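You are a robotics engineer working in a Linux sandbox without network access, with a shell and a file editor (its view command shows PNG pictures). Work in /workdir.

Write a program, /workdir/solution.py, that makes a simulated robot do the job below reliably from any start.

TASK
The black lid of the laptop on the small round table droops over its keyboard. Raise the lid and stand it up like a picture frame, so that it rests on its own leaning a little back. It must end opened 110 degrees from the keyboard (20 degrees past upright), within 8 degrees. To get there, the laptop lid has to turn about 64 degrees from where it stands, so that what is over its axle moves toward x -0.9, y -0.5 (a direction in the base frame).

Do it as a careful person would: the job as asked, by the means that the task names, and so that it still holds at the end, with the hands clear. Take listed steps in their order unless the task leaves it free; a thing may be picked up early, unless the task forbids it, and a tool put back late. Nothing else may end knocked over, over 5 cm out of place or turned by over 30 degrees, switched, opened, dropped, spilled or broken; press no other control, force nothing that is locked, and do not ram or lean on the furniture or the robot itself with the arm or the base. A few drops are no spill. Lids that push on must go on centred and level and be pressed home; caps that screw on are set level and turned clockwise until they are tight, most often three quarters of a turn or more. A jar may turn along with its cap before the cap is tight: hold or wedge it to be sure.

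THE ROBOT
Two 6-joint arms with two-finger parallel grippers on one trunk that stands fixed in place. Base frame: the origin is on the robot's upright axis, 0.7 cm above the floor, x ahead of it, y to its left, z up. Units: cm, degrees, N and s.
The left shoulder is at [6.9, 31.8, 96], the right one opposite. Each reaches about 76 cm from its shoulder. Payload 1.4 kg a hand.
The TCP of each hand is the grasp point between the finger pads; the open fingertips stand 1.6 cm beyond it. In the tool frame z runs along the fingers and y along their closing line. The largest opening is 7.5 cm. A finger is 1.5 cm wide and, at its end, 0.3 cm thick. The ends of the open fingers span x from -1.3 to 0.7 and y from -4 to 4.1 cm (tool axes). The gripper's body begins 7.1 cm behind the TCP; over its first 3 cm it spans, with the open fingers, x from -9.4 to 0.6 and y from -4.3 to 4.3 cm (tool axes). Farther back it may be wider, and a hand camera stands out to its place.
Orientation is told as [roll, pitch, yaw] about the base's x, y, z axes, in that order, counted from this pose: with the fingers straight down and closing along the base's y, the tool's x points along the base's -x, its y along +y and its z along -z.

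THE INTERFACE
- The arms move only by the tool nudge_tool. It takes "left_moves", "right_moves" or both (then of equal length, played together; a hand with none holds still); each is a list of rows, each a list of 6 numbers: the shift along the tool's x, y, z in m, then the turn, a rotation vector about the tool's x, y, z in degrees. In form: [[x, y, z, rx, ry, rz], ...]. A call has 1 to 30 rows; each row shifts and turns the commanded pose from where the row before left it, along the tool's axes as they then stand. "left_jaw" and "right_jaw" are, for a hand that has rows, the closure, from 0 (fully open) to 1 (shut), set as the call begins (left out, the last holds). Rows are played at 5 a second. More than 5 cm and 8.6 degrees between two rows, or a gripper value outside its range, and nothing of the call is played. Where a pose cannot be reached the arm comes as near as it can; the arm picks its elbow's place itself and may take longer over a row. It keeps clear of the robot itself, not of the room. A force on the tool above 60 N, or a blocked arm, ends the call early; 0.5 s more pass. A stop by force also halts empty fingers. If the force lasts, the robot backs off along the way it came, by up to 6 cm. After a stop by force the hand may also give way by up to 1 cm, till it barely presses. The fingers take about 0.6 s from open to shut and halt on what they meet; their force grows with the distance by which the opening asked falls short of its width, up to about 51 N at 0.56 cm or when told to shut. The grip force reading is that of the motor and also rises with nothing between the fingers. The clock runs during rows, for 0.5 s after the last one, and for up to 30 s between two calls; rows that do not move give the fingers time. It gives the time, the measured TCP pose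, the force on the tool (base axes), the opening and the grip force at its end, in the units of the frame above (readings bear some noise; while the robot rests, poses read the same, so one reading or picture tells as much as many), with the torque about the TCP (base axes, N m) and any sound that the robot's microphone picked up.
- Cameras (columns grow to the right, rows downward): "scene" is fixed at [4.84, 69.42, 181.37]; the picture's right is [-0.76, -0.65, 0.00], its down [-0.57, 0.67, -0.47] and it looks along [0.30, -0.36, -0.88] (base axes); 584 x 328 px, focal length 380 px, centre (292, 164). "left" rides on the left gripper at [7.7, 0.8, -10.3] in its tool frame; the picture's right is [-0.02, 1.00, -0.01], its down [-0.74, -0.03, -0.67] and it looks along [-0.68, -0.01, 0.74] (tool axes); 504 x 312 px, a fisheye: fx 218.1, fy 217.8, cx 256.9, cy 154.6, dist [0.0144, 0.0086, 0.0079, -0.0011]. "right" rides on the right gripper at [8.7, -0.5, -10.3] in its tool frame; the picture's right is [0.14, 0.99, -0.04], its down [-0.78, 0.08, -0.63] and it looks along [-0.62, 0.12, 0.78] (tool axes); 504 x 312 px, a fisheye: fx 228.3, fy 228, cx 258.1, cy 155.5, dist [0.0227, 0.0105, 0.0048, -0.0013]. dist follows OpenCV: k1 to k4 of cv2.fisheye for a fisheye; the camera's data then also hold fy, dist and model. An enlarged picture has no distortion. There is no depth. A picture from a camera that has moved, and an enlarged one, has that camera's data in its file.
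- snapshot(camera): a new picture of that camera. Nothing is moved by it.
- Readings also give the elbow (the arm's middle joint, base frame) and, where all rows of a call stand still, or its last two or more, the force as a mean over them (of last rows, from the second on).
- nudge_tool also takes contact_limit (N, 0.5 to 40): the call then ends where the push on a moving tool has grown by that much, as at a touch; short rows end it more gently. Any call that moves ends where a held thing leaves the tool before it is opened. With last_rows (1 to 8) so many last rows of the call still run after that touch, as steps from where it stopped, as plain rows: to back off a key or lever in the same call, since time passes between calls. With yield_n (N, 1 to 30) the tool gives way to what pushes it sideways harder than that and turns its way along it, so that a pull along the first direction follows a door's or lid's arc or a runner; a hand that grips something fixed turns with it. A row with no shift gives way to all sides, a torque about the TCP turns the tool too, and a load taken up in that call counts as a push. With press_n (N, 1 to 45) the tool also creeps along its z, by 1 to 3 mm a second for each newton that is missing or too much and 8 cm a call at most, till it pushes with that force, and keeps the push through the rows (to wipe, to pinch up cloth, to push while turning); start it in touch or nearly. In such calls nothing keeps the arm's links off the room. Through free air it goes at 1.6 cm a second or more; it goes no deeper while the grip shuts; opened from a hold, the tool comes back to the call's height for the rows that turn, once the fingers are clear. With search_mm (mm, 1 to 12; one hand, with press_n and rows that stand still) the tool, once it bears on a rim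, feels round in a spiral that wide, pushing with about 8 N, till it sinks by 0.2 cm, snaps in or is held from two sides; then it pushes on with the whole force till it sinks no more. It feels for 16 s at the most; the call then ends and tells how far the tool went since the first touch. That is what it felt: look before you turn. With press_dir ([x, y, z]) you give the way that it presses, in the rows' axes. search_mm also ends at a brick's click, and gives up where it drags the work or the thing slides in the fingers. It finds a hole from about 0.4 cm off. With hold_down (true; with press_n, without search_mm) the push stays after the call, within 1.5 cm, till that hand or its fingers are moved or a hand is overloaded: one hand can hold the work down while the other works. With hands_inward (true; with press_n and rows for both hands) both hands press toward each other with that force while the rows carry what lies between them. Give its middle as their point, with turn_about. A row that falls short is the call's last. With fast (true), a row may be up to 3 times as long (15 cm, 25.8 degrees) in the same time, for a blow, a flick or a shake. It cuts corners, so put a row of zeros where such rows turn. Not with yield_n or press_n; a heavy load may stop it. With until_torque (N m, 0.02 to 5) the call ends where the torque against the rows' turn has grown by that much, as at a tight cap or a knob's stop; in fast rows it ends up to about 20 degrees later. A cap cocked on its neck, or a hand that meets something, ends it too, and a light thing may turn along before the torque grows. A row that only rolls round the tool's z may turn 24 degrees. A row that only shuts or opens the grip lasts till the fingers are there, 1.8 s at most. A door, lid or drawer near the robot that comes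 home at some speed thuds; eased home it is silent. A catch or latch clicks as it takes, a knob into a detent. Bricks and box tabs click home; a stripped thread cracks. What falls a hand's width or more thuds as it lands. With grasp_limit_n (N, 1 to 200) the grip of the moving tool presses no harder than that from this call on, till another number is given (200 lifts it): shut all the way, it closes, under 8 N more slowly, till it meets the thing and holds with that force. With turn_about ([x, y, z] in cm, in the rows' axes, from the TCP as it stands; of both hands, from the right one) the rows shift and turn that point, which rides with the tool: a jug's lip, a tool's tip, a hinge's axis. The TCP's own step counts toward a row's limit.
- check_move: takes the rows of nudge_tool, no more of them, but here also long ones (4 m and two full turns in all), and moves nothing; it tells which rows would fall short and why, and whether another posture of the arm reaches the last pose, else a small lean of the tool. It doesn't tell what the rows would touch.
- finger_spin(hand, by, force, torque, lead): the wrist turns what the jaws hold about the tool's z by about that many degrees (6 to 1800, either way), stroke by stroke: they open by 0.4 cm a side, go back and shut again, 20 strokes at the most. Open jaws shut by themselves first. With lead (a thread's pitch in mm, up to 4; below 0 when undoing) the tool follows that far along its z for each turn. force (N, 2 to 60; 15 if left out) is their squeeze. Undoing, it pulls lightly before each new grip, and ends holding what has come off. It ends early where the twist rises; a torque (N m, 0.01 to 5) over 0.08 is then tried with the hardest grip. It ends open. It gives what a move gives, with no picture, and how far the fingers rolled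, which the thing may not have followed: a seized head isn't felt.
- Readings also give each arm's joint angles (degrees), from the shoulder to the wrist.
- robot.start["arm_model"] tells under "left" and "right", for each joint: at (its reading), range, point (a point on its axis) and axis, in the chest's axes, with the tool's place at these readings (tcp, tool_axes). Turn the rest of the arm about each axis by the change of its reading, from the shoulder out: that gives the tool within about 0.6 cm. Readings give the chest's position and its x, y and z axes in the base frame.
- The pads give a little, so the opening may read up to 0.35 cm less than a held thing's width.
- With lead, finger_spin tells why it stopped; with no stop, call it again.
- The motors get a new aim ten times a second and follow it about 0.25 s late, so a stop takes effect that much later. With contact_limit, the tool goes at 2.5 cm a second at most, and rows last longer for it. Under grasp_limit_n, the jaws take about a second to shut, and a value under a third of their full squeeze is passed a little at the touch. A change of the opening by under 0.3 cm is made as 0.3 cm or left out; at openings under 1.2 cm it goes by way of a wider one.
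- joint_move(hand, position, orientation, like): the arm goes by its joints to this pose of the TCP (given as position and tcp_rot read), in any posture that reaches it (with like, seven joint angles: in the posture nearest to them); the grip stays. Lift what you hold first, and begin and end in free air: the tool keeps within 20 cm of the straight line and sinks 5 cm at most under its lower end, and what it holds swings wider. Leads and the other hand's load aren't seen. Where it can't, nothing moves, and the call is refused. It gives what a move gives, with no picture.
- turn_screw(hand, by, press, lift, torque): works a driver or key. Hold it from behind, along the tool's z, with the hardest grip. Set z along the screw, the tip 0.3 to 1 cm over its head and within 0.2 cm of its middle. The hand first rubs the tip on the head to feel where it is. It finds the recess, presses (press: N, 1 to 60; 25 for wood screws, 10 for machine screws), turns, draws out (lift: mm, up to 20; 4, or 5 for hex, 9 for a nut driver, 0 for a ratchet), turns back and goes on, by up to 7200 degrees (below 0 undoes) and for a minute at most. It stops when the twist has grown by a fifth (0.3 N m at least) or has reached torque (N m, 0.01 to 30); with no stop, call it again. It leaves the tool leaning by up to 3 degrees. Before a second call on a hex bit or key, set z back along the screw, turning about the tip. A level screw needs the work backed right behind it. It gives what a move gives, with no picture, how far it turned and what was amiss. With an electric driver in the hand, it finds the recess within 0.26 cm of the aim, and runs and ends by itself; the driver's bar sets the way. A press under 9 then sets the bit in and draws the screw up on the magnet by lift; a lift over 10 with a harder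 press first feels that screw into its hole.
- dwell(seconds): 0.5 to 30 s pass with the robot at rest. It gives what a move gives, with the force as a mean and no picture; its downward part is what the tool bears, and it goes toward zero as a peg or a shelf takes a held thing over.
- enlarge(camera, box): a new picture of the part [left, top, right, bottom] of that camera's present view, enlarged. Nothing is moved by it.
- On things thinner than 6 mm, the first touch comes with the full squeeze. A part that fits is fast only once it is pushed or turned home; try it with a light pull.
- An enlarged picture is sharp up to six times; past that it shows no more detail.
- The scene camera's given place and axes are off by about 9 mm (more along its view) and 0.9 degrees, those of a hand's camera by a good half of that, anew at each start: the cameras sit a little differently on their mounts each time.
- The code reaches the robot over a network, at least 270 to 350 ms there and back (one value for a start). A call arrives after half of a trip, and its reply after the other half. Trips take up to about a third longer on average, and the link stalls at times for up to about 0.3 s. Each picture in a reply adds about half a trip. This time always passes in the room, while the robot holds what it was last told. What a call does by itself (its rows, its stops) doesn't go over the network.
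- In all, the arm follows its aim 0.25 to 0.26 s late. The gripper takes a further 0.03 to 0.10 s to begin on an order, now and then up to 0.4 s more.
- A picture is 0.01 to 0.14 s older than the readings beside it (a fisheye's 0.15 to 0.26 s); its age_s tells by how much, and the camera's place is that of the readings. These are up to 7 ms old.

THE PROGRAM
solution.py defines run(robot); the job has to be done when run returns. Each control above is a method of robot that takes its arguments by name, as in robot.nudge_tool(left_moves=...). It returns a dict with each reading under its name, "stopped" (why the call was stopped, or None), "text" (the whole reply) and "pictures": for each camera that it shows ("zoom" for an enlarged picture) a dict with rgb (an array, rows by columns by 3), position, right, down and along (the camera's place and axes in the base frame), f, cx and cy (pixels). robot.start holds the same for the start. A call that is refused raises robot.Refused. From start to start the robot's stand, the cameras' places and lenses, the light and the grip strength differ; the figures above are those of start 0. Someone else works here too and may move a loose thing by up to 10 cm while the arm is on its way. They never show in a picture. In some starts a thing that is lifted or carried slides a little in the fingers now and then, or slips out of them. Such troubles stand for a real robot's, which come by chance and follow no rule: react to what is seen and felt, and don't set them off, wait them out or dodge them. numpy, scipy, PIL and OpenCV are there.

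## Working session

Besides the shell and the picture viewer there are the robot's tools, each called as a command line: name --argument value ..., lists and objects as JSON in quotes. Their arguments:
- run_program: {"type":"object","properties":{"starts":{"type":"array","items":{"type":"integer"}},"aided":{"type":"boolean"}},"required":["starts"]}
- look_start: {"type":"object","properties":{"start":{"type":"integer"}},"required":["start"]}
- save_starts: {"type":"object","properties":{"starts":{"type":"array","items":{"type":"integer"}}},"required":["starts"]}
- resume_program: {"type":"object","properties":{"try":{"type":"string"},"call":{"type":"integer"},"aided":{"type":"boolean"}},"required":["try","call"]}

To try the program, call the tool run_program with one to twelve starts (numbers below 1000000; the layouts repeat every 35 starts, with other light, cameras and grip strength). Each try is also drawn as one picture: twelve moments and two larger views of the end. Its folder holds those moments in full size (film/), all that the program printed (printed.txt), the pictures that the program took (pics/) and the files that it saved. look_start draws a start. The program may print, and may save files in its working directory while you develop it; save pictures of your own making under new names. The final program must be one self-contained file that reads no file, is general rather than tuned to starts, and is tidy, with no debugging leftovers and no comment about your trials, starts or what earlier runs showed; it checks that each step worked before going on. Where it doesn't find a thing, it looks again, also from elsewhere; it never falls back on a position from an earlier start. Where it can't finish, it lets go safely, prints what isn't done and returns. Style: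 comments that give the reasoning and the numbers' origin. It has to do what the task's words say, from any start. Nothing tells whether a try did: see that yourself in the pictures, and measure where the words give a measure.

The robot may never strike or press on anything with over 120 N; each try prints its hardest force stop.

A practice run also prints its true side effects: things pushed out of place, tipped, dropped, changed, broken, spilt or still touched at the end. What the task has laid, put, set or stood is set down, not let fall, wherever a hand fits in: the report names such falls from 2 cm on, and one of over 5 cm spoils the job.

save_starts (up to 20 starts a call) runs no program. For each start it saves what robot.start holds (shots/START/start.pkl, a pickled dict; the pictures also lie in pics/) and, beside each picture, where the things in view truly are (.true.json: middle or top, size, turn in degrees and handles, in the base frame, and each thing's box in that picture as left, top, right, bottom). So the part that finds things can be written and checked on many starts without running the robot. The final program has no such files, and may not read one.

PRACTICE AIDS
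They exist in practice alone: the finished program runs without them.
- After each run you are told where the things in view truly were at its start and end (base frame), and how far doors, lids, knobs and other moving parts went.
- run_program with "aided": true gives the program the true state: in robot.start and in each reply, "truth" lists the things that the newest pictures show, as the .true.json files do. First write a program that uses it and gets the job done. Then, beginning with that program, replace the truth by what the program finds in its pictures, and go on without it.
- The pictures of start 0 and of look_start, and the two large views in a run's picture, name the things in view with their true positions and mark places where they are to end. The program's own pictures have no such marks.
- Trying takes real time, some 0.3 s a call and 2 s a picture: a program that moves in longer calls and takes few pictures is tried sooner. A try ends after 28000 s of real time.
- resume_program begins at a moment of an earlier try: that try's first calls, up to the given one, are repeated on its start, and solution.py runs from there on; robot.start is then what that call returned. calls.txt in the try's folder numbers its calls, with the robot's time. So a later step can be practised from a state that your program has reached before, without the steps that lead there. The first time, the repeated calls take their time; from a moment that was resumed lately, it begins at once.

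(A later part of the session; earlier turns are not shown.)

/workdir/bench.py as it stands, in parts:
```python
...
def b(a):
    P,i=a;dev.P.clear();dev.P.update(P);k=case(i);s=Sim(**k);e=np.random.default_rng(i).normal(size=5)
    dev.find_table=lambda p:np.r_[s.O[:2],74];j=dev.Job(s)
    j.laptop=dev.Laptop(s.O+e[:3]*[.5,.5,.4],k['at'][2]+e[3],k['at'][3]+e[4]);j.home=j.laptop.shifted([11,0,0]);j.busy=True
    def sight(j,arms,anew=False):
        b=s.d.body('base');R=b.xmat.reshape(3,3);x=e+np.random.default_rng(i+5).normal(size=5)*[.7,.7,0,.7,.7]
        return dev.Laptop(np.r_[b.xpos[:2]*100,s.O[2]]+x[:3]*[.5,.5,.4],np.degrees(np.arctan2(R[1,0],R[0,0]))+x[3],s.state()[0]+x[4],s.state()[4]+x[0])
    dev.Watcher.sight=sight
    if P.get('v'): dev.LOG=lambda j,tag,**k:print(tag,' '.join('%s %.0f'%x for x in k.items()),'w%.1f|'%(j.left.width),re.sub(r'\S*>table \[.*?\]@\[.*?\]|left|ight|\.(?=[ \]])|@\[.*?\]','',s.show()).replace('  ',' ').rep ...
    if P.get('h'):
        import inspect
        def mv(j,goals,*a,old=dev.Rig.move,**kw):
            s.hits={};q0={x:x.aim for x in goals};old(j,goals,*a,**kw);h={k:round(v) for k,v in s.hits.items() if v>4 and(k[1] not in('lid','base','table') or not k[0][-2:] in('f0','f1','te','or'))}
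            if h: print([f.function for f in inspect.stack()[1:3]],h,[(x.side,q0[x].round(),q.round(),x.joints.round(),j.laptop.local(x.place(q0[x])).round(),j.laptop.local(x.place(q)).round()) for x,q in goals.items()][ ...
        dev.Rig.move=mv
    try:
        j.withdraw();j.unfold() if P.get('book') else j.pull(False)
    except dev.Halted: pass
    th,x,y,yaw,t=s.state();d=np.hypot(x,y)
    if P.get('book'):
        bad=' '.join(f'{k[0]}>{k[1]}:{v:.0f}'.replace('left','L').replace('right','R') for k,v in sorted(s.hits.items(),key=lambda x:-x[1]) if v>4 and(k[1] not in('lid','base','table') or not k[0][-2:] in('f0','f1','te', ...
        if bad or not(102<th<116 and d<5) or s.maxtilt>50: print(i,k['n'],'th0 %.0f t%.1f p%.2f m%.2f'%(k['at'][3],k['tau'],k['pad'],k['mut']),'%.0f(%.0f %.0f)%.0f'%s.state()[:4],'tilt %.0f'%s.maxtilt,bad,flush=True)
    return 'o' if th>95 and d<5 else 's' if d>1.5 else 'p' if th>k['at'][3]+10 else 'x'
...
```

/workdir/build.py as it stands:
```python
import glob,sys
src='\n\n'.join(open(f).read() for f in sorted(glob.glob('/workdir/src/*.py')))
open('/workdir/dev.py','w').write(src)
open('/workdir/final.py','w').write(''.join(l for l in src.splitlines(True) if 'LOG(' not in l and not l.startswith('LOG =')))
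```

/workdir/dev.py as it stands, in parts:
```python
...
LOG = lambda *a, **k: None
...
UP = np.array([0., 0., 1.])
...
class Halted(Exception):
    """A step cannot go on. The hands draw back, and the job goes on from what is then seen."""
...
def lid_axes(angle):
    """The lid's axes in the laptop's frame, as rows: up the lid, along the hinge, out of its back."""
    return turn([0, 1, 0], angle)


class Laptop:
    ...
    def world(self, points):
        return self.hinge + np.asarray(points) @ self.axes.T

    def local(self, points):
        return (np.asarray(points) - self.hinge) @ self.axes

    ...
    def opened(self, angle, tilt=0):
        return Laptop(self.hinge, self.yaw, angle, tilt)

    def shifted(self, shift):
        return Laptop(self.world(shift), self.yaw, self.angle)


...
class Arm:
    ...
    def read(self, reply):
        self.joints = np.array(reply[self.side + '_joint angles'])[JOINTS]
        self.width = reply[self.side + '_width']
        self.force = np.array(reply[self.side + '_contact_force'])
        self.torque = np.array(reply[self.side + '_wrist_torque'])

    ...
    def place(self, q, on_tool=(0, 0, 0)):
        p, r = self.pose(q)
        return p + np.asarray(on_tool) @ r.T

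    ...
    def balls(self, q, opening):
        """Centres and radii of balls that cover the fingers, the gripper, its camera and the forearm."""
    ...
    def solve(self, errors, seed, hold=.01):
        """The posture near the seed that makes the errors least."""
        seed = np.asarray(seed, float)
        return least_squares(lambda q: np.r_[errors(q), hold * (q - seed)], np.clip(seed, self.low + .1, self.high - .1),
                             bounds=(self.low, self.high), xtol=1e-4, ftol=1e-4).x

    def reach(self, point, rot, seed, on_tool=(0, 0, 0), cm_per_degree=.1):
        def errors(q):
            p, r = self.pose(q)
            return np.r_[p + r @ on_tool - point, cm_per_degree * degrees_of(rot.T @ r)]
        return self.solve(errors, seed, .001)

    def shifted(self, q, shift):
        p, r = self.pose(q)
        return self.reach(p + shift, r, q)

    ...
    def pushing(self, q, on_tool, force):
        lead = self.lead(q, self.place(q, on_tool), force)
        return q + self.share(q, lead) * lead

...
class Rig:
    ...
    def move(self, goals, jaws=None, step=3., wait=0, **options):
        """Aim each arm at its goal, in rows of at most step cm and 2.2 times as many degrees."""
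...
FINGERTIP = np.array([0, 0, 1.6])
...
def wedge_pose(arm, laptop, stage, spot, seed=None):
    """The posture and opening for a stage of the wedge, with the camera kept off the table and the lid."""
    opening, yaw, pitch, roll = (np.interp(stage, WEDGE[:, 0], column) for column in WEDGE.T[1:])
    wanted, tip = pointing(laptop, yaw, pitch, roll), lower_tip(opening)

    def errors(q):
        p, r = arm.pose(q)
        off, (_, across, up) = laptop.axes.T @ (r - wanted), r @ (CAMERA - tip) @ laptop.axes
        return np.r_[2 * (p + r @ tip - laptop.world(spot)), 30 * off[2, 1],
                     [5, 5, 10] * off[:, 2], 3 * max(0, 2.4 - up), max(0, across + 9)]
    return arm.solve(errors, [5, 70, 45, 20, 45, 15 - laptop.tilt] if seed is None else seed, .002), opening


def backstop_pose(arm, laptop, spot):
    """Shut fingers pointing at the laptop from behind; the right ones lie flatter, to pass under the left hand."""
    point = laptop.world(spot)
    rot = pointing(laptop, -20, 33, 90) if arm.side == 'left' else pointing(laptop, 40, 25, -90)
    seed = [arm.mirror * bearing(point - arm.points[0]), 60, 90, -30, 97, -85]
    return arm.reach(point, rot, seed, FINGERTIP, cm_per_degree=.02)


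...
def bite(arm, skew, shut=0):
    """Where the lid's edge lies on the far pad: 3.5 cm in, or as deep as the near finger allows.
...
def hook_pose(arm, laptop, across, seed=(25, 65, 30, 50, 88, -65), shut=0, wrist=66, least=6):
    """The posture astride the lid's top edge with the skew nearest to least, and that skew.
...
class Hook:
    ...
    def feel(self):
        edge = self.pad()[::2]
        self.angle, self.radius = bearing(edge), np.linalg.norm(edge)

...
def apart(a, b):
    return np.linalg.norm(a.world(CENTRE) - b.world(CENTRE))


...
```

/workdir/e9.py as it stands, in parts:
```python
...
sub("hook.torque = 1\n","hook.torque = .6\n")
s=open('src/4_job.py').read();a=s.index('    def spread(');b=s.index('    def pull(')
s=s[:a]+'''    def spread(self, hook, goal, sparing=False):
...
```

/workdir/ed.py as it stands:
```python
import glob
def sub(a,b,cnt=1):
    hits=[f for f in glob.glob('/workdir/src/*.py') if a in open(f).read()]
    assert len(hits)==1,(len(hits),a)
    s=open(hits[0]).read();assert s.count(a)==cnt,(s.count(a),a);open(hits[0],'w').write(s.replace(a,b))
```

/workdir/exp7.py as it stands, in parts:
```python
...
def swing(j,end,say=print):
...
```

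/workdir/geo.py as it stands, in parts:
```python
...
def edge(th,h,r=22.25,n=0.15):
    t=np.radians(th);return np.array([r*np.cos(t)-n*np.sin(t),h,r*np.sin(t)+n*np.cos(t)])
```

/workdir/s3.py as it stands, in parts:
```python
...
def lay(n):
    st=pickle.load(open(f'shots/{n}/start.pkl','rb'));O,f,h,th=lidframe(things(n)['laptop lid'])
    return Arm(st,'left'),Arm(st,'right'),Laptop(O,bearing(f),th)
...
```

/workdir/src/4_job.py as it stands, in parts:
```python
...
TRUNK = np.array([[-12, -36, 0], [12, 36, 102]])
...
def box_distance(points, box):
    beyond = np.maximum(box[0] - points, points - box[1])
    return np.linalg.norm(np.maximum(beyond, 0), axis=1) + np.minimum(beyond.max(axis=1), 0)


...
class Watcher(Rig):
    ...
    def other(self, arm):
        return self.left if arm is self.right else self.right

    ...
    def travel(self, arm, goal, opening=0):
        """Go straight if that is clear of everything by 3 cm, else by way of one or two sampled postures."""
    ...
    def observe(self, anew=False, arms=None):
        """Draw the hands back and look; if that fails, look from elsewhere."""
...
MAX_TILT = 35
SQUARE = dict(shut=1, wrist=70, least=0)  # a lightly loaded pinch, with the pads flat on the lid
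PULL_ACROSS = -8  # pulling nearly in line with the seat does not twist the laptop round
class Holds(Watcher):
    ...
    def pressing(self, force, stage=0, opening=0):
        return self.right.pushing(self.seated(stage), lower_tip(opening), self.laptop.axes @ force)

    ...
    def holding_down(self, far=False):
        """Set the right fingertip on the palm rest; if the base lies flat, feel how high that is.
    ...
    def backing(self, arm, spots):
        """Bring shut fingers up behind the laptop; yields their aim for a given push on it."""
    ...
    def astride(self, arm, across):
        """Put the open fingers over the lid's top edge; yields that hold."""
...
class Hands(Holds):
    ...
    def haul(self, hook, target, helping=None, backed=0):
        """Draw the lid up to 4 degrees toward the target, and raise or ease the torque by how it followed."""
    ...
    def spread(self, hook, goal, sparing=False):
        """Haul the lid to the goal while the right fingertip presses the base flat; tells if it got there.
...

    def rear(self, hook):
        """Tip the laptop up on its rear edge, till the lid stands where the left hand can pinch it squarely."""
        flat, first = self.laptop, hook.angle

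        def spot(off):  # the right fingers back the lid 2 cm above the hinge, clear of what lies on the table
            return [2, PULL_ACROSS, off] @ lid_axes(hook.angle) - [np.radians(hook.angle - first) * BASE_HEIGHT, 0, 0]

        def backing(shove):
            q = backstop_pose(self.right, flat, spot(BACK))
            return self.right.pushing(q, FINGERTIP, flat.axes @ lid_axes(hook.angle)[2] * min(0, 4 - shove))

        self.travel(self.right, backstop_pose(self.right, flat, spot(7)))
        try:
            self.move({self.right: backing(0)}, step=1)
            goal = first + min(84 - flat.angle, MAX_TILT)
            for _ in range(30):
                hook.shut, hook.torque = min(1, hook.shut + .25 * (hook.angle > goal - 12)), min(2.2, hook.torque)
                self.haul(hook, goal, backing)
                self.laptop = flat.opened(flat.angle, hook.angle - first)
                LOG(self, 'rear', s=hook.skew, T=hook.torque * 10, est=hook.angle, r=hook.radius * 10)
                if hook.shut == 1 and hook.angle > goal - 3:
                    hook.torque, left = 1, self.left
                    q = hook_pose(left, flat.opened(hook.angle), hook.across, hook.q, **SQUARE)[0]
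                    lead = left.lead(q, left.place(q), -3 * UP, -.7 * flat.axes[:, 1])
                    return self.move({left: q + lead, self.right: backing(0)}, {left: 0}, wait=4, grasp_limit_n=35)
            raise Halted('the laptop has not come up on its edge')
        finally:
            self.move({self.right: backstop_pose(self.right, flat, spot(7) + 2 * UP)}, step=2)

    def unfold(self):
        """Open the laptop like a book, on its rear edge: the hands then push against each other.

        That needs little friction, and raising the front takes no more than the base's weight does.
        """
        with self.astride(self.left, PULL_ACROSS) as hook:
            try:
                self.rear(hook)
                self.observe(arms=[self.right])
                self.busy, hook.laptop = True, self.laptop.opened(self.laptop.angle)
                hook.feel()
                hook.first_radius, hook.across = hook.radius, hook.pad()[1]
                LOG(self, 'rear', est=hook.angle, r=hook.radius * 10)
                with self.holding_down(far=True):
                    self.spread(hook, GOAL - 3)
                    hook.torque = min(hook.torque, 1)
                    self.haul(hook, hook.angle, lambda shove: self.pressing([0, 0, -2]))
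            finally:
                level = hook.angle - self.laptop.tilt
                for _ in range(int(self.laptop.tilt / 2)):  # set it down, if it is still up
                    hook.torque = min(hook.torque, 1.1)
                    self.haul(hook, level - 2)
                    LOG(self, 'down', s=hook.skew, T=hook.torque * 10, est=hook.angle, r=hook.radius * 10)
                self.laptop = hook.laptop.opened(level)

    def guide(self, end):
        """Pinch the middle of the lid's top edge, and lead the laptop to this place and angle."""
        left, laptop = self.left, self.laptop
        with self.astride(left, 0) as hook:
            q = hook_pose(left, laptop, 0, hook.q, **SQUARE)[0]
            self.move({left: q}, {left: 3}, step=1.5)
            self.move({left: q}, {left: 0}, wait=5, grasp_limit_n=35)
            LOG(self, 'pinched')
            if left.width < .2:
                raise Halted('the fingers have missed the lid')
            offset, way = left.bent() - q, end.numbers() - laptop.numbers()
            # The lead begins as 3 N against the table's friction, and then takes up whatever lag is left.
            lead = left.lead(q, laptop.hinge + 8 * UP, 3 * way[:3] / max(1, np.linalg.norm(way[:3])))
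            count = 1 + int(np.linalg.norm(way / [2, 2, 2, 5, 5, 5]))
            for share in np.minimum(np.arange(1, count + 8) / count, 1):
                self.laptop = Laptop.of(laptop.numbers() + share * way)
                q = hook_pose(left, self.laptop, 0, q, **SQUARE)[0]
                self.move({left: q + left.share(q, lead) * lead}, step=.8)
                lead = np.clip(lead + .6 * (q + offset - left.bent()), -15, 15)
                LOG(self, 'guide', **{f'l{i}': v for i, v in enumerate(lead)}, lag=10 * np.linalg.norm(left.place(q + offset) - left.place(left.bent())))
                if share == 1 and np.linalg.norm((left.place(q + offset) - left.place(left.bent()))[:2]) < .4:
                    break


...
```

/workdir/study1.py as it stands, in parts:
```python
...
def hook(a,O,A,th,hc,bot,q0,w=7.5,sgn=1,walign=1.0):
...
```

```bash
cd /workdir && sed -i 's/except dev.Halted: pass/except dev.Halted as w: print(i,w) if P.get("book") else 0/' bench.py && python bench.py "[dict(book=1,v=1)]" "[94]" | cut -c1-150 | grep -v down | tail -6; python - <<'E'
from ed import sub
sub("LOG(self, 'pull', s=hook.skew,","LOG(self, 'pull', **({f'{w}{i}': v for w, q in (('a', self.right.aim), ('j', self.right.joints)) for i, v in enumerate(q)} if P.get('q') else {}), s=hook.skew,")
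E
python bench.py "[dict(book=1,v=1,q=1)]" "[82]" | grep ^pull | sed 's/ [aj][1-5]//g; s/|.*rf1/ rf1/' | head -12
```

```text
rear s 30 T 6 est 86 r 204 w3.9| th 62.0 d(-1.3 0.0) yaw -0.0 tilt 21.0 f0>lid [-5 0 -1] rf1>lid [6 -0 -1]
rear s 32 T 1 est 88 r 204 w3.3| th 62.1 d(-1.4 0.0) yaw -0.0 tilt 22.3 f0>lid [-14 -1 -3] f1>lid [12 0 -1] rf1>lid [5 -0 -1]
off  w7.5| th 62.4 d(-0.4 -0.2) yaw -1.8 tilt 0.0 
94 the right hand finds no clear way
94 1 th0 62 t2.1 p0.53 m0.42 62(-0 -0)-2 tilt 39 
{'book': 1, 'v': 1} 0  x 
pull a0 -1 52 98 -30 32 54 j0 0 50 98 -33 28 54 s 9 T 6 N 3 est 105 a 43 r 201 f 179 h -96 w0.8 rf1>base [6 1 -5]
pull a0 2 43 111 -43 37 16 j0 2 43 110 -43 35 17 s 10 T 4 N 6 est 103 a 37 r 202 f 168 h -109 w1.2 rf1>base [2 0 -1]
pull a0 -1 52 97 -29 32 54 j0 0 51 98 -31 29 54 s 9 T 7 N 9 est 101 a 39 r 203 f 174 h -99 w1.5 rf1>base [3 -0 -3]
pull a0 2 43 110 -43 37 16 j0 2 43 110 -43 35 17 s 10 T 3 N 11 est 104 a 38 r 202 f 169 h -107 w1.1 rf1>base [2 0 -2]
pull a0 -1 52 97 -29 32 54 j0 0 51 97 -31 29 54 s 9 T 6 N 14 est 101 a 39 r 203 f 175 h -99 w1.5 rf1>base [2 -0 -3]
pull a0 2 43 110 -43 37 16 j0 2 43 110 -42 35 17 s 10 T 3 N 16 est 104 a 38 r 202 f 169 h -107 w1.1 rf1>base [2 0 -2]
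pull a0 -1 52 97 -29 32 54 j0 0 51 97 -31 29 54 s 9 T 6 N 19 est 101 a 39 r 203 f 175 h -99 w1.5 rf1>base [2 -0 -3]
pull a0 2 43 110 -43 37 16 j0 2 43 110 -42 35 17 s 10 T 3 N 22 est 104 a 38 r 202 f 169 h -108 w1.1 rf1>base [2 1 -2]
pull a0 -1 52 97 -29 32 54 j0 0 51 97 -31 29 54 s 9 T 6 N 25 est 101 a 38 r 204 f 175 h -99 w1.6 rf1>base [2 -0 -3]
pull a0 2 43 110 -42 37 16 j0 2 43 110 -42 35 17 s 10 T 3 N 27 est 104 a 38 r 202 f 169 h -108 w1.2 rf1>base [2 1 -2]
pull a0 -1 52 97 -29 32 54 j0 0 51 97 -31 29 54 s 9 T 6 N 30 est 101 a 38 r 204 f 175 h -99 w1.6 rf1>base [2 -0 -3]
pull a0 2 43 110 -42 37 16 j0 2 43 110 -42 35 17 s 10 T 3 N 30 est 104 a 37 r 202 f 169 h -108 w1.2 rf1>base [2 1 -2]
```

```bash
cd /workdir && cat > e16.py <<'E'
from ed import sub
sub('''    return arm.solve(errors, [5, 70, 45, 20, 45, 15 - laptop.tilt] if seed is None else seed, .002), opening
''','''    if seed is None:
        seed = arm.reach(laptop.world(spot), wanted, [5, 70, 60, 0, 45, 25], tip, cm_per_degree=.02)
    return arm.solve(errors, seed, .002), opening
''')
sub('''        self.travel(self.right, backstop_pose(self.right, flat, spot(7)))
        try:
            self.move({self.right: backing(0)}, step=1)
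''','''        outside = backstop_pose(self.right, flat, [-4, -24, 12])
        self.travel(self.right, outside)
        try:
            self.move({self.right: backstop_pose(self.right, flat, spot(6))})
            self.move({self.right: backing(0)}, step=1)
''')
sub('''            self.move({self.right: backstop_pose(self.right, flat, spot(7) + 2 * UP)}, step=2)
''','''            for q in (backstop_pose(self.right, flat, spot(4)), outside):
                self.move({self.right: q}, step=2)
''')
s=open('src/4_job.py').read();a=s.index("                level = hook.angle - self.laptop.tilt");b=s.index('    def guide(')
s=s[:a]+'''                # If it is still up, the pinch lets it down by degrees.
                left, tilt = self.left, self.laptop.tilt
                for up in np.linspace(1, 0, int(tilt / 3) + 1)[1:]:
                    hook.q, skew = hook_pose(left, hook.laptop.opened(hook.angle - (1 - up) * tilt), hook.across, hook.q, up)
                    pad = bite(left, skew, up)
                    self.move({left: left.pushing(hook.q, pad, -3 * UP)}, {left: 2 * pad[1]}, grasp_limit_n=35)
                    LOG(self, 'down', s=skew)
                self.laptop = hook.laptop.opened(hook.angle - tilt)

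'''+s[b:]
open('src/4_job.py','w').write(s)
E
python e16.py; cat > s9.py <<'E'
import build
from s3 import *
for n,d in((34,11),(5,11),(21,11),(21,14),(22,12),(2,13),(0,17),(9,21)):
    l,r,H=lay(n);L=H.shifted([-d,-.15*d,0]);o=''
    for sp in([-4,-24,12],[-3,-26,7],[-5.5,-8,2]):
        q=backstop_pose(r,L,sp);c,ra=r.balls(q,0);c2,r2=l.balls(hook_pose(l,L.opened(100),-8,**SQUARE)[0],1)
        o+=f'|{q} {L.local(r.place(q,FINGERTIP))} l{(np.linalg.norm(c[:,None]-c2,axis=2)-r2-ra[:,None]).min():.0f} t{(box_distance(c,TRUNK)-ra).min():.0f}'
    print(n,d,o.replace('.',''))
E
python s9.py | sed 's/  */ /g'
```

```text
34 11 |[ 9 -7 148 4 67 -106] [ -4 -24 12] l6 t8|[ 2 6 148 -3 61 -110] [ -3 -26 7] l10 t8|[ 48 50 147 -80 105 -82] [-6 -8 2] l9 t4
5 11 |[ 21 -17 148 17 75 -99] [ -4 -24 12] l4 t7|[ 9 -3 148 13 63 -110] [ -3 -26 7] l9 t8|[ 64 43 148 -68 124 -74] [-5 -8 2] l10 t-1
21 11 |[ -6 -27 148 38 66 -110] [ -4 -24 12] l4 t8|[ -10 -11 148 30 66 -110] [ -3 -26 7] l8 t8|[ 61 31 148 -29 138 -52] [-5 -8 2] l7 t-0
21 14 |[ -5 -31 148 46 67 -110] [ -4 -24 12] l3 t6|[ 52 39 148 16 170 -0] [ -3 -26 7] l1 t-1|[ 69 32 148 -23 145 -42] [-6 -8 2] l6 t-3
22 12 |[ -7 -23 148 39 66 -110] [ -4 -24 12] l3 t8|[ -12 -8 148 31 67 -110] [ -3 -26 7] l8 t8|[ 62 37 148 -35 142 -50] [-6 -8 2] l5 t-0
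2 13 |[ 53 -15 148 34 122 -47] [ -4 -24 12] l2 t2|[ 67 39 148 13 170 3] [ -3 -26 7] l6 t-2|[ 74 38 148 -45 142 -52] [-6 -8 2] l8 t-4
0 17 |[ 32 22 143 -45 57 -107] [ -4 -24 12] l9 t8|[ 28 36 140 -54 54 -110] [ -3 -26 7] l13 t9|[ 60 51 132 -68 82 -94] [-5 -8 2] l11 t2
9 21 |[ 40 18 148 -48 64 -103] [ -4 -24 12] l9 t5|[ 35 32 146 -59 61 -105] [ -3 -26 7] l13 t7|[ 67 50 132 -66 89 -90] [-5 -8 2] l11 t-0
```

```bash
cd /workdir && cp -r src src_v2_backstop && cat > e17.py <<'E'
from ed import sub
s=open('src/4_job.py').read();a=s.index("    def rear(");b=s.index('    def guide(')
s=s[:a]+'''    def swing(self, hook, by):
        """Tip the whole laptop about its rear edge. The jaws lever it, as they close or open on the skewed lid."""
        left, flat = self.left, hook.laptop
        for angle in np.linspace(hook.angle, hook.angle + by, 2 + int(abs(by) / 3)):
            hook.q, hook.skew = hook_pose(left, flat.opened(angle), hook.across, hook.q, **SQUARE)
            pad, along = bite(left, hook.skew, 1), flat.axes @ lid_axes(angle)[0]
            inward = np.interp(hook.skew, [20, 45, 60], [3, P.get('i1', 7), P.get('i2', 10)])
            lead = left.lead(hook.q, left.place(hook.q, pad), -inward * along, -P.get('cp', 1.1) * flat.axes[:, 1])
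            self.move({left: hook.q + lead}, {left: 2 * pad[1] - P.get('sq', .3)}, step=1, grasp_limit_n=40)
            hook.feel()
            LOG(self, 'rear', s=hook.skew, est=hook.angle, r=hook.radius * 10)
        hook.torque = hook.shut = 1

    def unfold(self):
        """Open the laptop like a book, on its rear edge: the hands then push against each other.

        That needs little friction, and raising the front takes no more than the base's weight does.
        """
        left, flat = self.left, self.laptop
        with self.astride(left, PULL_ACROSS) as hook:
            try:
                self.laptop = flat.opened(flat.angle, min(86 - flat.angle, MAX_TILT))
                self.swing(hook, self.laptop.tilt)
                self.move({left: left.aim}, {left: 0}, wait=3, grasp_limit_n=35)
                self.observe(arms=[self.right])
                self.busy, hook.laptop = True, self.laptop.opened(self.laptop.angle)
                hook.feel()
                hook.first_radius, hook.across = hook.radius, hook.pad()[1]
                LOG(self, 'rear', est=hook.angle, r=hook.radius * 10)
                if self.laptop.tilt < 8:
                    raise Halted('the laptop has not come up on its edge')
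                with self.holding_down(far=True):
                    self.spread(hook, GOAL - 3)
                    hook.torque = min(hook.torque, 1)
                    self.haul(hook, hook.angle, lambda shove: self.pressing([0, 0, -2]))
            finally:
                if self.laptop.tilt > 4:
                    self.swing(hook, -self.laptop.tilt - 4)
                self.laptop = hook.laptop.opened(hook.angle)

'''+s[b:]
open('src/4_job.py','w').write(s)
E
python e17.py; python bench.py "[dict(book=1,v=1)]" "[25]" | cut -c1-150 | head -15;  time python bench.py "[dict(book=1)]" "[i for i in range(105) if i%3==1 or i%18==0]"
```

```text
straddled skew 66 est 56 r 236 w7.5| th 55.0 d(1.1 -0.0) yaw 2.3 tilt 0.0 f0>lid [-3 1 -3] f1>lid [1 0 -0]
rear s 64 est 56 r 237 w7.2| th 54.9 d(1.1 -0.0) yaw 2.1 tilt 0.0 f0>lid [-7 1 -5] f1>lid [3 0 -2]
rear s 61 est 58 r 238 w7.2| th 54.9 d(1.0 -0.1) yaw 1.9 tilt 0.0 f0>lid [-8 0 -5] f1>lid [4 0 -3]
rear s 58 est 59 r 238 w6.4| th 54.9 d(0.8 -0.1) yaw 1.2 tilt 0.0 f0>lid [-6 1 -6] f1>lid [2 0 -1]
rear s 55 est 61 r 235 w5.6| th 54.8 d(0.3 -0.2) yaw 0.0 tilt 0.0 f0>lid [-4 1 -5] f1>lid [1 0 -1]
rear s 51 est 63 r 233 w4.9| th 54.8 d(-0.3 -0.2) yaw -1.3 tilt 0.0 f0>lid [-4 1 -5] f1>lid [1 0 -0]
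rear s 48 est 66 r 231 w4.3| th 54.8 d(-0.9 -0.2) yaw -2.6 tilt 0.0 f0>lid [-3 1 -4] f1>lid [0 -0 -0]
rear s 44 est 68 r 229 w3.8| th 54.8 d(-1.5 -0.2) yaw -4.0 tilt 0.0 f0>lid [-3 1 -3]
rear s 40 est 70 r 227 w3.4| th 54.8 d(-2.0 -0.2) yaw -5.3 tilt 0.0 f0>lid [-3 1 -2]
rear s 37 est 72 r 226 w3.0| th 54.7 d(-2.7 -0.2) yaw -6.8 tilt 0.0 f0>lid [-3 1 -2]
rear s 33 est 75 r 225 w2.6| th 54.7 d(-3.4 -0.2) yaw -8.5 tilt 0.0 f0>lid [-2 1 -1]
rear s 29 est 77 r 224 w2.3| th 54.7 d(-4.1 -0.3) yaw -10.1 tilt 0.0 f0>lid [-2 1 -1]
rear s 26 est 80 r 226 w1.9| th 54.7 d(-4.6 -0.4) yaw -11.5 tilt 0.0 f0>lid [-1 0 -1]
rear est 70 r 229 w0.0| th 54.7 d(-4.7 -0.4) yaw -11.8 tilt 0.0 
off  w7.5| th 54.7 d(-4.7 -0.4) yaw -11.7 tilt 0.0 
25 the laptop has not come up on its edge
25 12 th0 55 t3.0 p0.35 m0.20 55(-5 -0)-12 tilt 0 
46 the laptop has not come up on its edge
46 12 th0 56 t3.7 p0.86 m0.22 56(-5 0)-9 tilt 0 
54 the laptop has not come up on its edge
54 7 th0 46 t3.2 p0.40 m0.17 46(-3 -0)-0 tilt 1 
36 7 th0 46 t2.8 p0.73 m0.54 110(-1 -0)-1 tilt 41 Rcam>table:5
55 34 th0 63 t2.6 p0.62 m0.21 87(-1 -2)-13 tilt 48 Rcam>table:12
58 12 th0 63 t2.6 p0.82 m0.21 123(7 1)2 tilt 48 
43 the laptop has not come up on its edge
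43 12 th0 55 t4.3 p0.67 m0.15 55(-6 0)-12 tilt 0 
79 the laptop has not come up on its edge
79 4 th0 56 t2.1 p0.40 m0.56 55(-0 -0)-1 tilt 1 
72 19 th0 47 t2.2 p0.74 m0.21 107(-0 0)-1 tilt 46 Rcam>table:12 Rcam>lid:5
90 9 th0 64 t2.9 p0.73 m0.32 106(-1 -0)-1 tilt 26 Rcam>table:12
94 the laptop has not come up on its edge
94 1 th0 62 t2.1 p0.53 m0.42 62(-1 -1)-4 tilt 1 
{'book': 1} 33 ooosoo oooooooosooooossoossooooooxooooxooo 
real	1m3.940s
user	1m54.185s
sys	0m0.140s
```

```bash
cd /workdir && cat > e18.py <<'E'
from ed import sub
sub('''                self.laptop = flat.opened(flat.angle, min(86 - flat.angle, MAX_TILT))
                self.swing(hook, self.laptop.tilt)
                self.move({left: left.aim}, {left: 0}, wait=3, grasp_limit_n=35)
                self.observe(arms=[self.right])
                self.busy, hook.laptop = True, self.laptop.opened(self.laptop.angle)
                hook.feel()
                hook.first_radius, hook.across = hook.radius, hook.pad()[1]
                LOG(self, 'rear', est=hook.angle, r=hook.radius * 10)
                if self.laptop.tilt < 8:
                    raise Halted('the laptop has not come up on its edge')
''','''                # By feel, sliding is much like tipping. So it goes by short stages, and the right hand looks on.
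                goal = min(84 - flat.angle, MAX_TILT)
                for _ in range(7):
                    by = min(P.get('by', 10), goal - self.laptop.tilt)
                    self.laptop = self.laptop.opened(self.laptop.angle, self.laptop.tilt + by)
                    self.swing(hook, by)
                    self.observe(arms=[self.right])
                    self.busy, hook.laptop = True, self.laptop.opened(self.laptop.angle)
                    hook.feel()
                    hook.first_radius, hook.across = hook.radius, hook.pad()[1]
                    LOG(self, 'seen', est=hook.angle, r=hook.radius * 10)
                    if self.laptop.tilt > goal - 5 or apart(self.laptop, flat) > 7:
                        break
                if self.laptop.tilt < goal / 2:
                    raise Halted('the laptop has not come up on its edge')
''')
sub('''P.get('i2', 10)])
''','''P.get('i2', 10)]) + np.clip(8 * (hook.radius - hook.first_radius), 0, 8)
''')
E
python e18.py;  time python bench.py "[dict(book=1),dict(book=1,cp=1.6,i1=9,i2=12),dict(book=1,cp=1.6,sq=.8)]" "[25,46,54,55,58,43,79,94,70,82]"
```

```text
25 the laptop has not come up on its edge
25 12 th0 55 t3.0 p0.35 m0.20 54(-8 0)-20 tilt 0 
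54 the laptop has not come up on its edge
54 7 th0 46 t3.2 p0.40 m0.17 47(-7 -1)-11 tilt 1 
46 the laptop has not come up on its edge
46 12 th0 56 t3.7 p0.86 m0.22 55(-8 -0)-16 tilt 0 
79 the laptop has not come up on its edge
79 4 th0 56 t2.1 p0.40 m0.56 56(-1 -1)-3 tilt 1 
43 the laptop has not come up on its edge
43 12 th0 55 t4.3 p0.67 m0.15 55(-9 -0)-15 tilt 0 
{'book': 1} 5 s ssoosxooo 
25 the laptop has not come up on its edge
25 12 th0 55 t3.0 p0.35 m0.20 54(-7 0)-18 tilt 0 
54 the laptop has not come up on its edge
54 7 th0 46 t3.2 p0.40 m0.17 46(-3 -1)-1 tilt 2 
46 the laptop has not come up on its edge
46 12 th0 56 t3.7 p0.86 m0.22 55(-7 -1)-17 tilt 0 
79 the laptop has not come up on its edge
79 4 th0 56 t2.1 p0.40 m0.56 56(-0 -0)-1 tilt 1 
43 the laptop has not come up on its edge
43 12 th0 55 t4.3 p0.67 m0.15 55(-7 -1)-16 tilt 0 
{'book': 1, 'cp': 1.6, 'i1': 9, 'i2': 12} 5 s ssoosxooo 
25 the laptop has not come up on its edge
25 12 th0 55 t3.0 p0.35 m0.20 54(-5 0)-13 tilt 0 
54 7 th0 46 t3.2 p0.40 m0.17 46(-16 -0)-14 tilt 36 Rcam>base:6
46 the laptop has not come up on its edge
46 12 th0 56 t3.7 p0.86 m0.22 55(-8 -0)-20 tilt 0 
79 the laptop has not come up on its edge
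79 4 th0 56 t2.1 p0.40 m0.56 55(-0 -0)-1 tilt 1 
94 the laptop has not come up on its edge
94 1 th0 62 t2.1 p0.53 m0.42 62(-0 -0)-2 tilt 0 
43 the laptop has not come up on its edge
43 12 th0 55 t4.3 p0.67 m0.15 55(-8 0)-19 tilt 0 
{'book': 1, 'cp': 1.6, 'sq': 0.8} 4 s ssoosxxoo 
real	0m46.808s
user	1m13.616s
sys	0m0.137s
```

```bash
cd /workdir && sed -i "s/|@\\\\\[.\*?\\\\\]','',s.show()/'+('' if P.get('at') else r'|@\\\\[.*?\\\\]'),'',s.show()/" bench.py; python bench.py "[dict(book=1,v=1,at=1)]" "[46]" | cut -c1-170 | head -17; python bench.py "[dict(book=1,v=1,at=1)]" "[54]" | cut -c1-170 | head -8
```

```text
straddled skew 64 est 55 r 233 w7.5| th 55.7 d(1.1 -0.0) yaw 2.1 tilt 0.0 f0>lid [-4 1 -3]@[14 -10 19] f1>lid [1 0 -1]@[9 -9 12]
rear s 62 est 56 r 234 w7.3| th 55.6 d(1.0 -0.1) yaw 1.9 tilt 0.0 f0>lid [-9 1 -4]@[14 -10 19] f1>lid [6 0 -4]@[9 -9 12]
rear s 60 est 58 r 232 w7.0| th 55.6 d(0.6 -0.2) yaw 0.7 tilt 0.0 f0>lid [-12 1 -4]@[13 -9 19] f1>lid [8 0 -5]@[8 -9 13]
rear s 58 est 61 r 227 w6.2| th 55.6 d(-0.3 -0.2) yaw -0.3 tilt 0.0 f0>lid [-17 1 0]@[12 -8 19] f1>lid [13 0 -9]@[8 -9 13]
rear s 54 est 63 r 225 w5.6| th 55.6 d(-1.1 -0.2) yaw -0.9 tilt 0.0 f0>lid [-18 1 2]@[11 -8 19] f1>lid [14 0 -9]@[7 -8 14]
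rear s 51 est 65 r 225 w5.0| th 55.7 d(-1.3 -0.2) yaw -1.4 tilt 0.0 f0>lid [-16 1 2]@[11 -8 19] f1>lid [13 -0 -9]@[7 -8 14]
seen est 61 r 232 w5.0| th 55.7 d(-1.3 -0.2) yaw -1.4 tilt 0.0 f0>lid [-16 1 2]@[11 -8 19] f1>lid [13 -0 -9]@[7 -8 14]
rear s 54 est 61 r 231 w5.4| th 55.7 d(-1.4 -0.2) yaw -1.4 tilt 0.0 f0>lid [-3 1 -5]@[11 -9 19]
rear s 51 est 62 r 231 w4.9| th 55.7 d(-1.6 -0.2) yaw -1.9 tilt 0.0 f0>lid [-10 0 -1]@[10 -8 19] f1>lid [6 -0 -4]@[7 -8 15]
rear s 48 est 63 r 232 w4.3| th 55.7 d(-1.7 -0.2) yaw -2.3 tilt 0.0 f0>lid [-5 1 -2]@[10 -8 19] f1>lid [2 -0 -1]@[7 -8 15]
rear s 45 est 65 r 231 w3.9| th 55.7 d(-2.1 -0.3) yaw -3.1 tilt 0.0 f0>lid [-4 1 -3]@[10 -8 19] f1>lid [1 -0 -0]@[7 -8 16]
rear s 42 est 67 r 229 w3.5| th 55.7 d(-2.6 -0.3) yaw -4.3 tilt 0.0 f0>lid [-3 1 -2]@[9 -8 19]
seen est 63 r 237 w3.5| th 55.6 d(-2.7 -0.3) yaw -4.4 tilt 0.0 f0>lid [-3 1 -2]@[9 -8 19]
rear s 50 est 63 r 236 w4.7| th 55.6 d(-2.7 -0.3) yaw -4.4 tilt 0.0 f0>lid [-2 -1 -5]@[9 -8 19]
rear s 47 est 63 r 235 w4.2| th 55.6 d(-2.8 -0.3) yaw -4.6 tilt 0.0 f0>lid [-3 -0 -4]@[9 -8 19]
rear s 44 est 63 r 234 w3.8| th 55.5 d(-3.0 -0.3) yaw -5.0 tilt 0.0 f0>lid [-3 1 -3]@[9 -8 19]
rear s 40 est 66 r 232 w3.4| th 55.5 d(-3.7 -0.3) yaw -6.6 tilt 0.0 f0>lid [-3 1 -2]@[8 -8 19]
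straddled skew 37 est 46 r 209 w7.5| th 46.4 d(-0.4 -0.1) yaw -0.9 tilt 0.0 f0>lid [-2 0 0]@[15 -6 16]
rear s 35 est 51 r 207 w2.8| th 46.3 d(-2.4 -0.5) yaw -1.0 tilt 0.0 f1>lid [2 -0 -2]@[9 -8 14]
rear s 33 est 52 r 207 w2.6| th 46.3 d(-2.3 -0.5) yaw -0.9 tilt 0.0 f0>lid [-5 0 3]@[13 -7 16] f1>lid [6 0 -5]@[9 -8 14]
rear s 31 est 52 r 213 w2.4| th 46.3 d(-2.3 -0.5) yaw -0.8 tilt 0.0 f1>lid [2 0 -2]@[10 -8 14]
rear s 29 est 52 r 214 w2.4| th 46.3 d(-2.3 -0.5) yaw -0.7 tilt 0.0 f0>lid [-12 0 7]@[13 -7 16] f1>lid [10 0 -9]@[10 -8 14]
rear s 27 est 54 r 210 w2.2| th 46.3 d(-3.1 -0.4) yaw -0.8 tilt 0.0 f0>lid [-17 -0 9]@[12 -7 16] f1>lid [14 1 -10]@[9 -8 14]
seen est 48 r 231 w2.2| th 46.4 d(-3.1 -0.4) yaw -0.8 tilt 0.0 f0>lid [-16 0 8]@[12 -7 16] f1>lid [14 0 -9]@[9 -8 14]
rear s 30 est 48 r 230 w2.4| th 46.4 d(-3.1 -0.4) yaw -0.8 tilt 0.0 f0>lid [-4 -1 -0]@[12 -7 16] f1>lid [3 -0 -4]@[9 -8 14]
```

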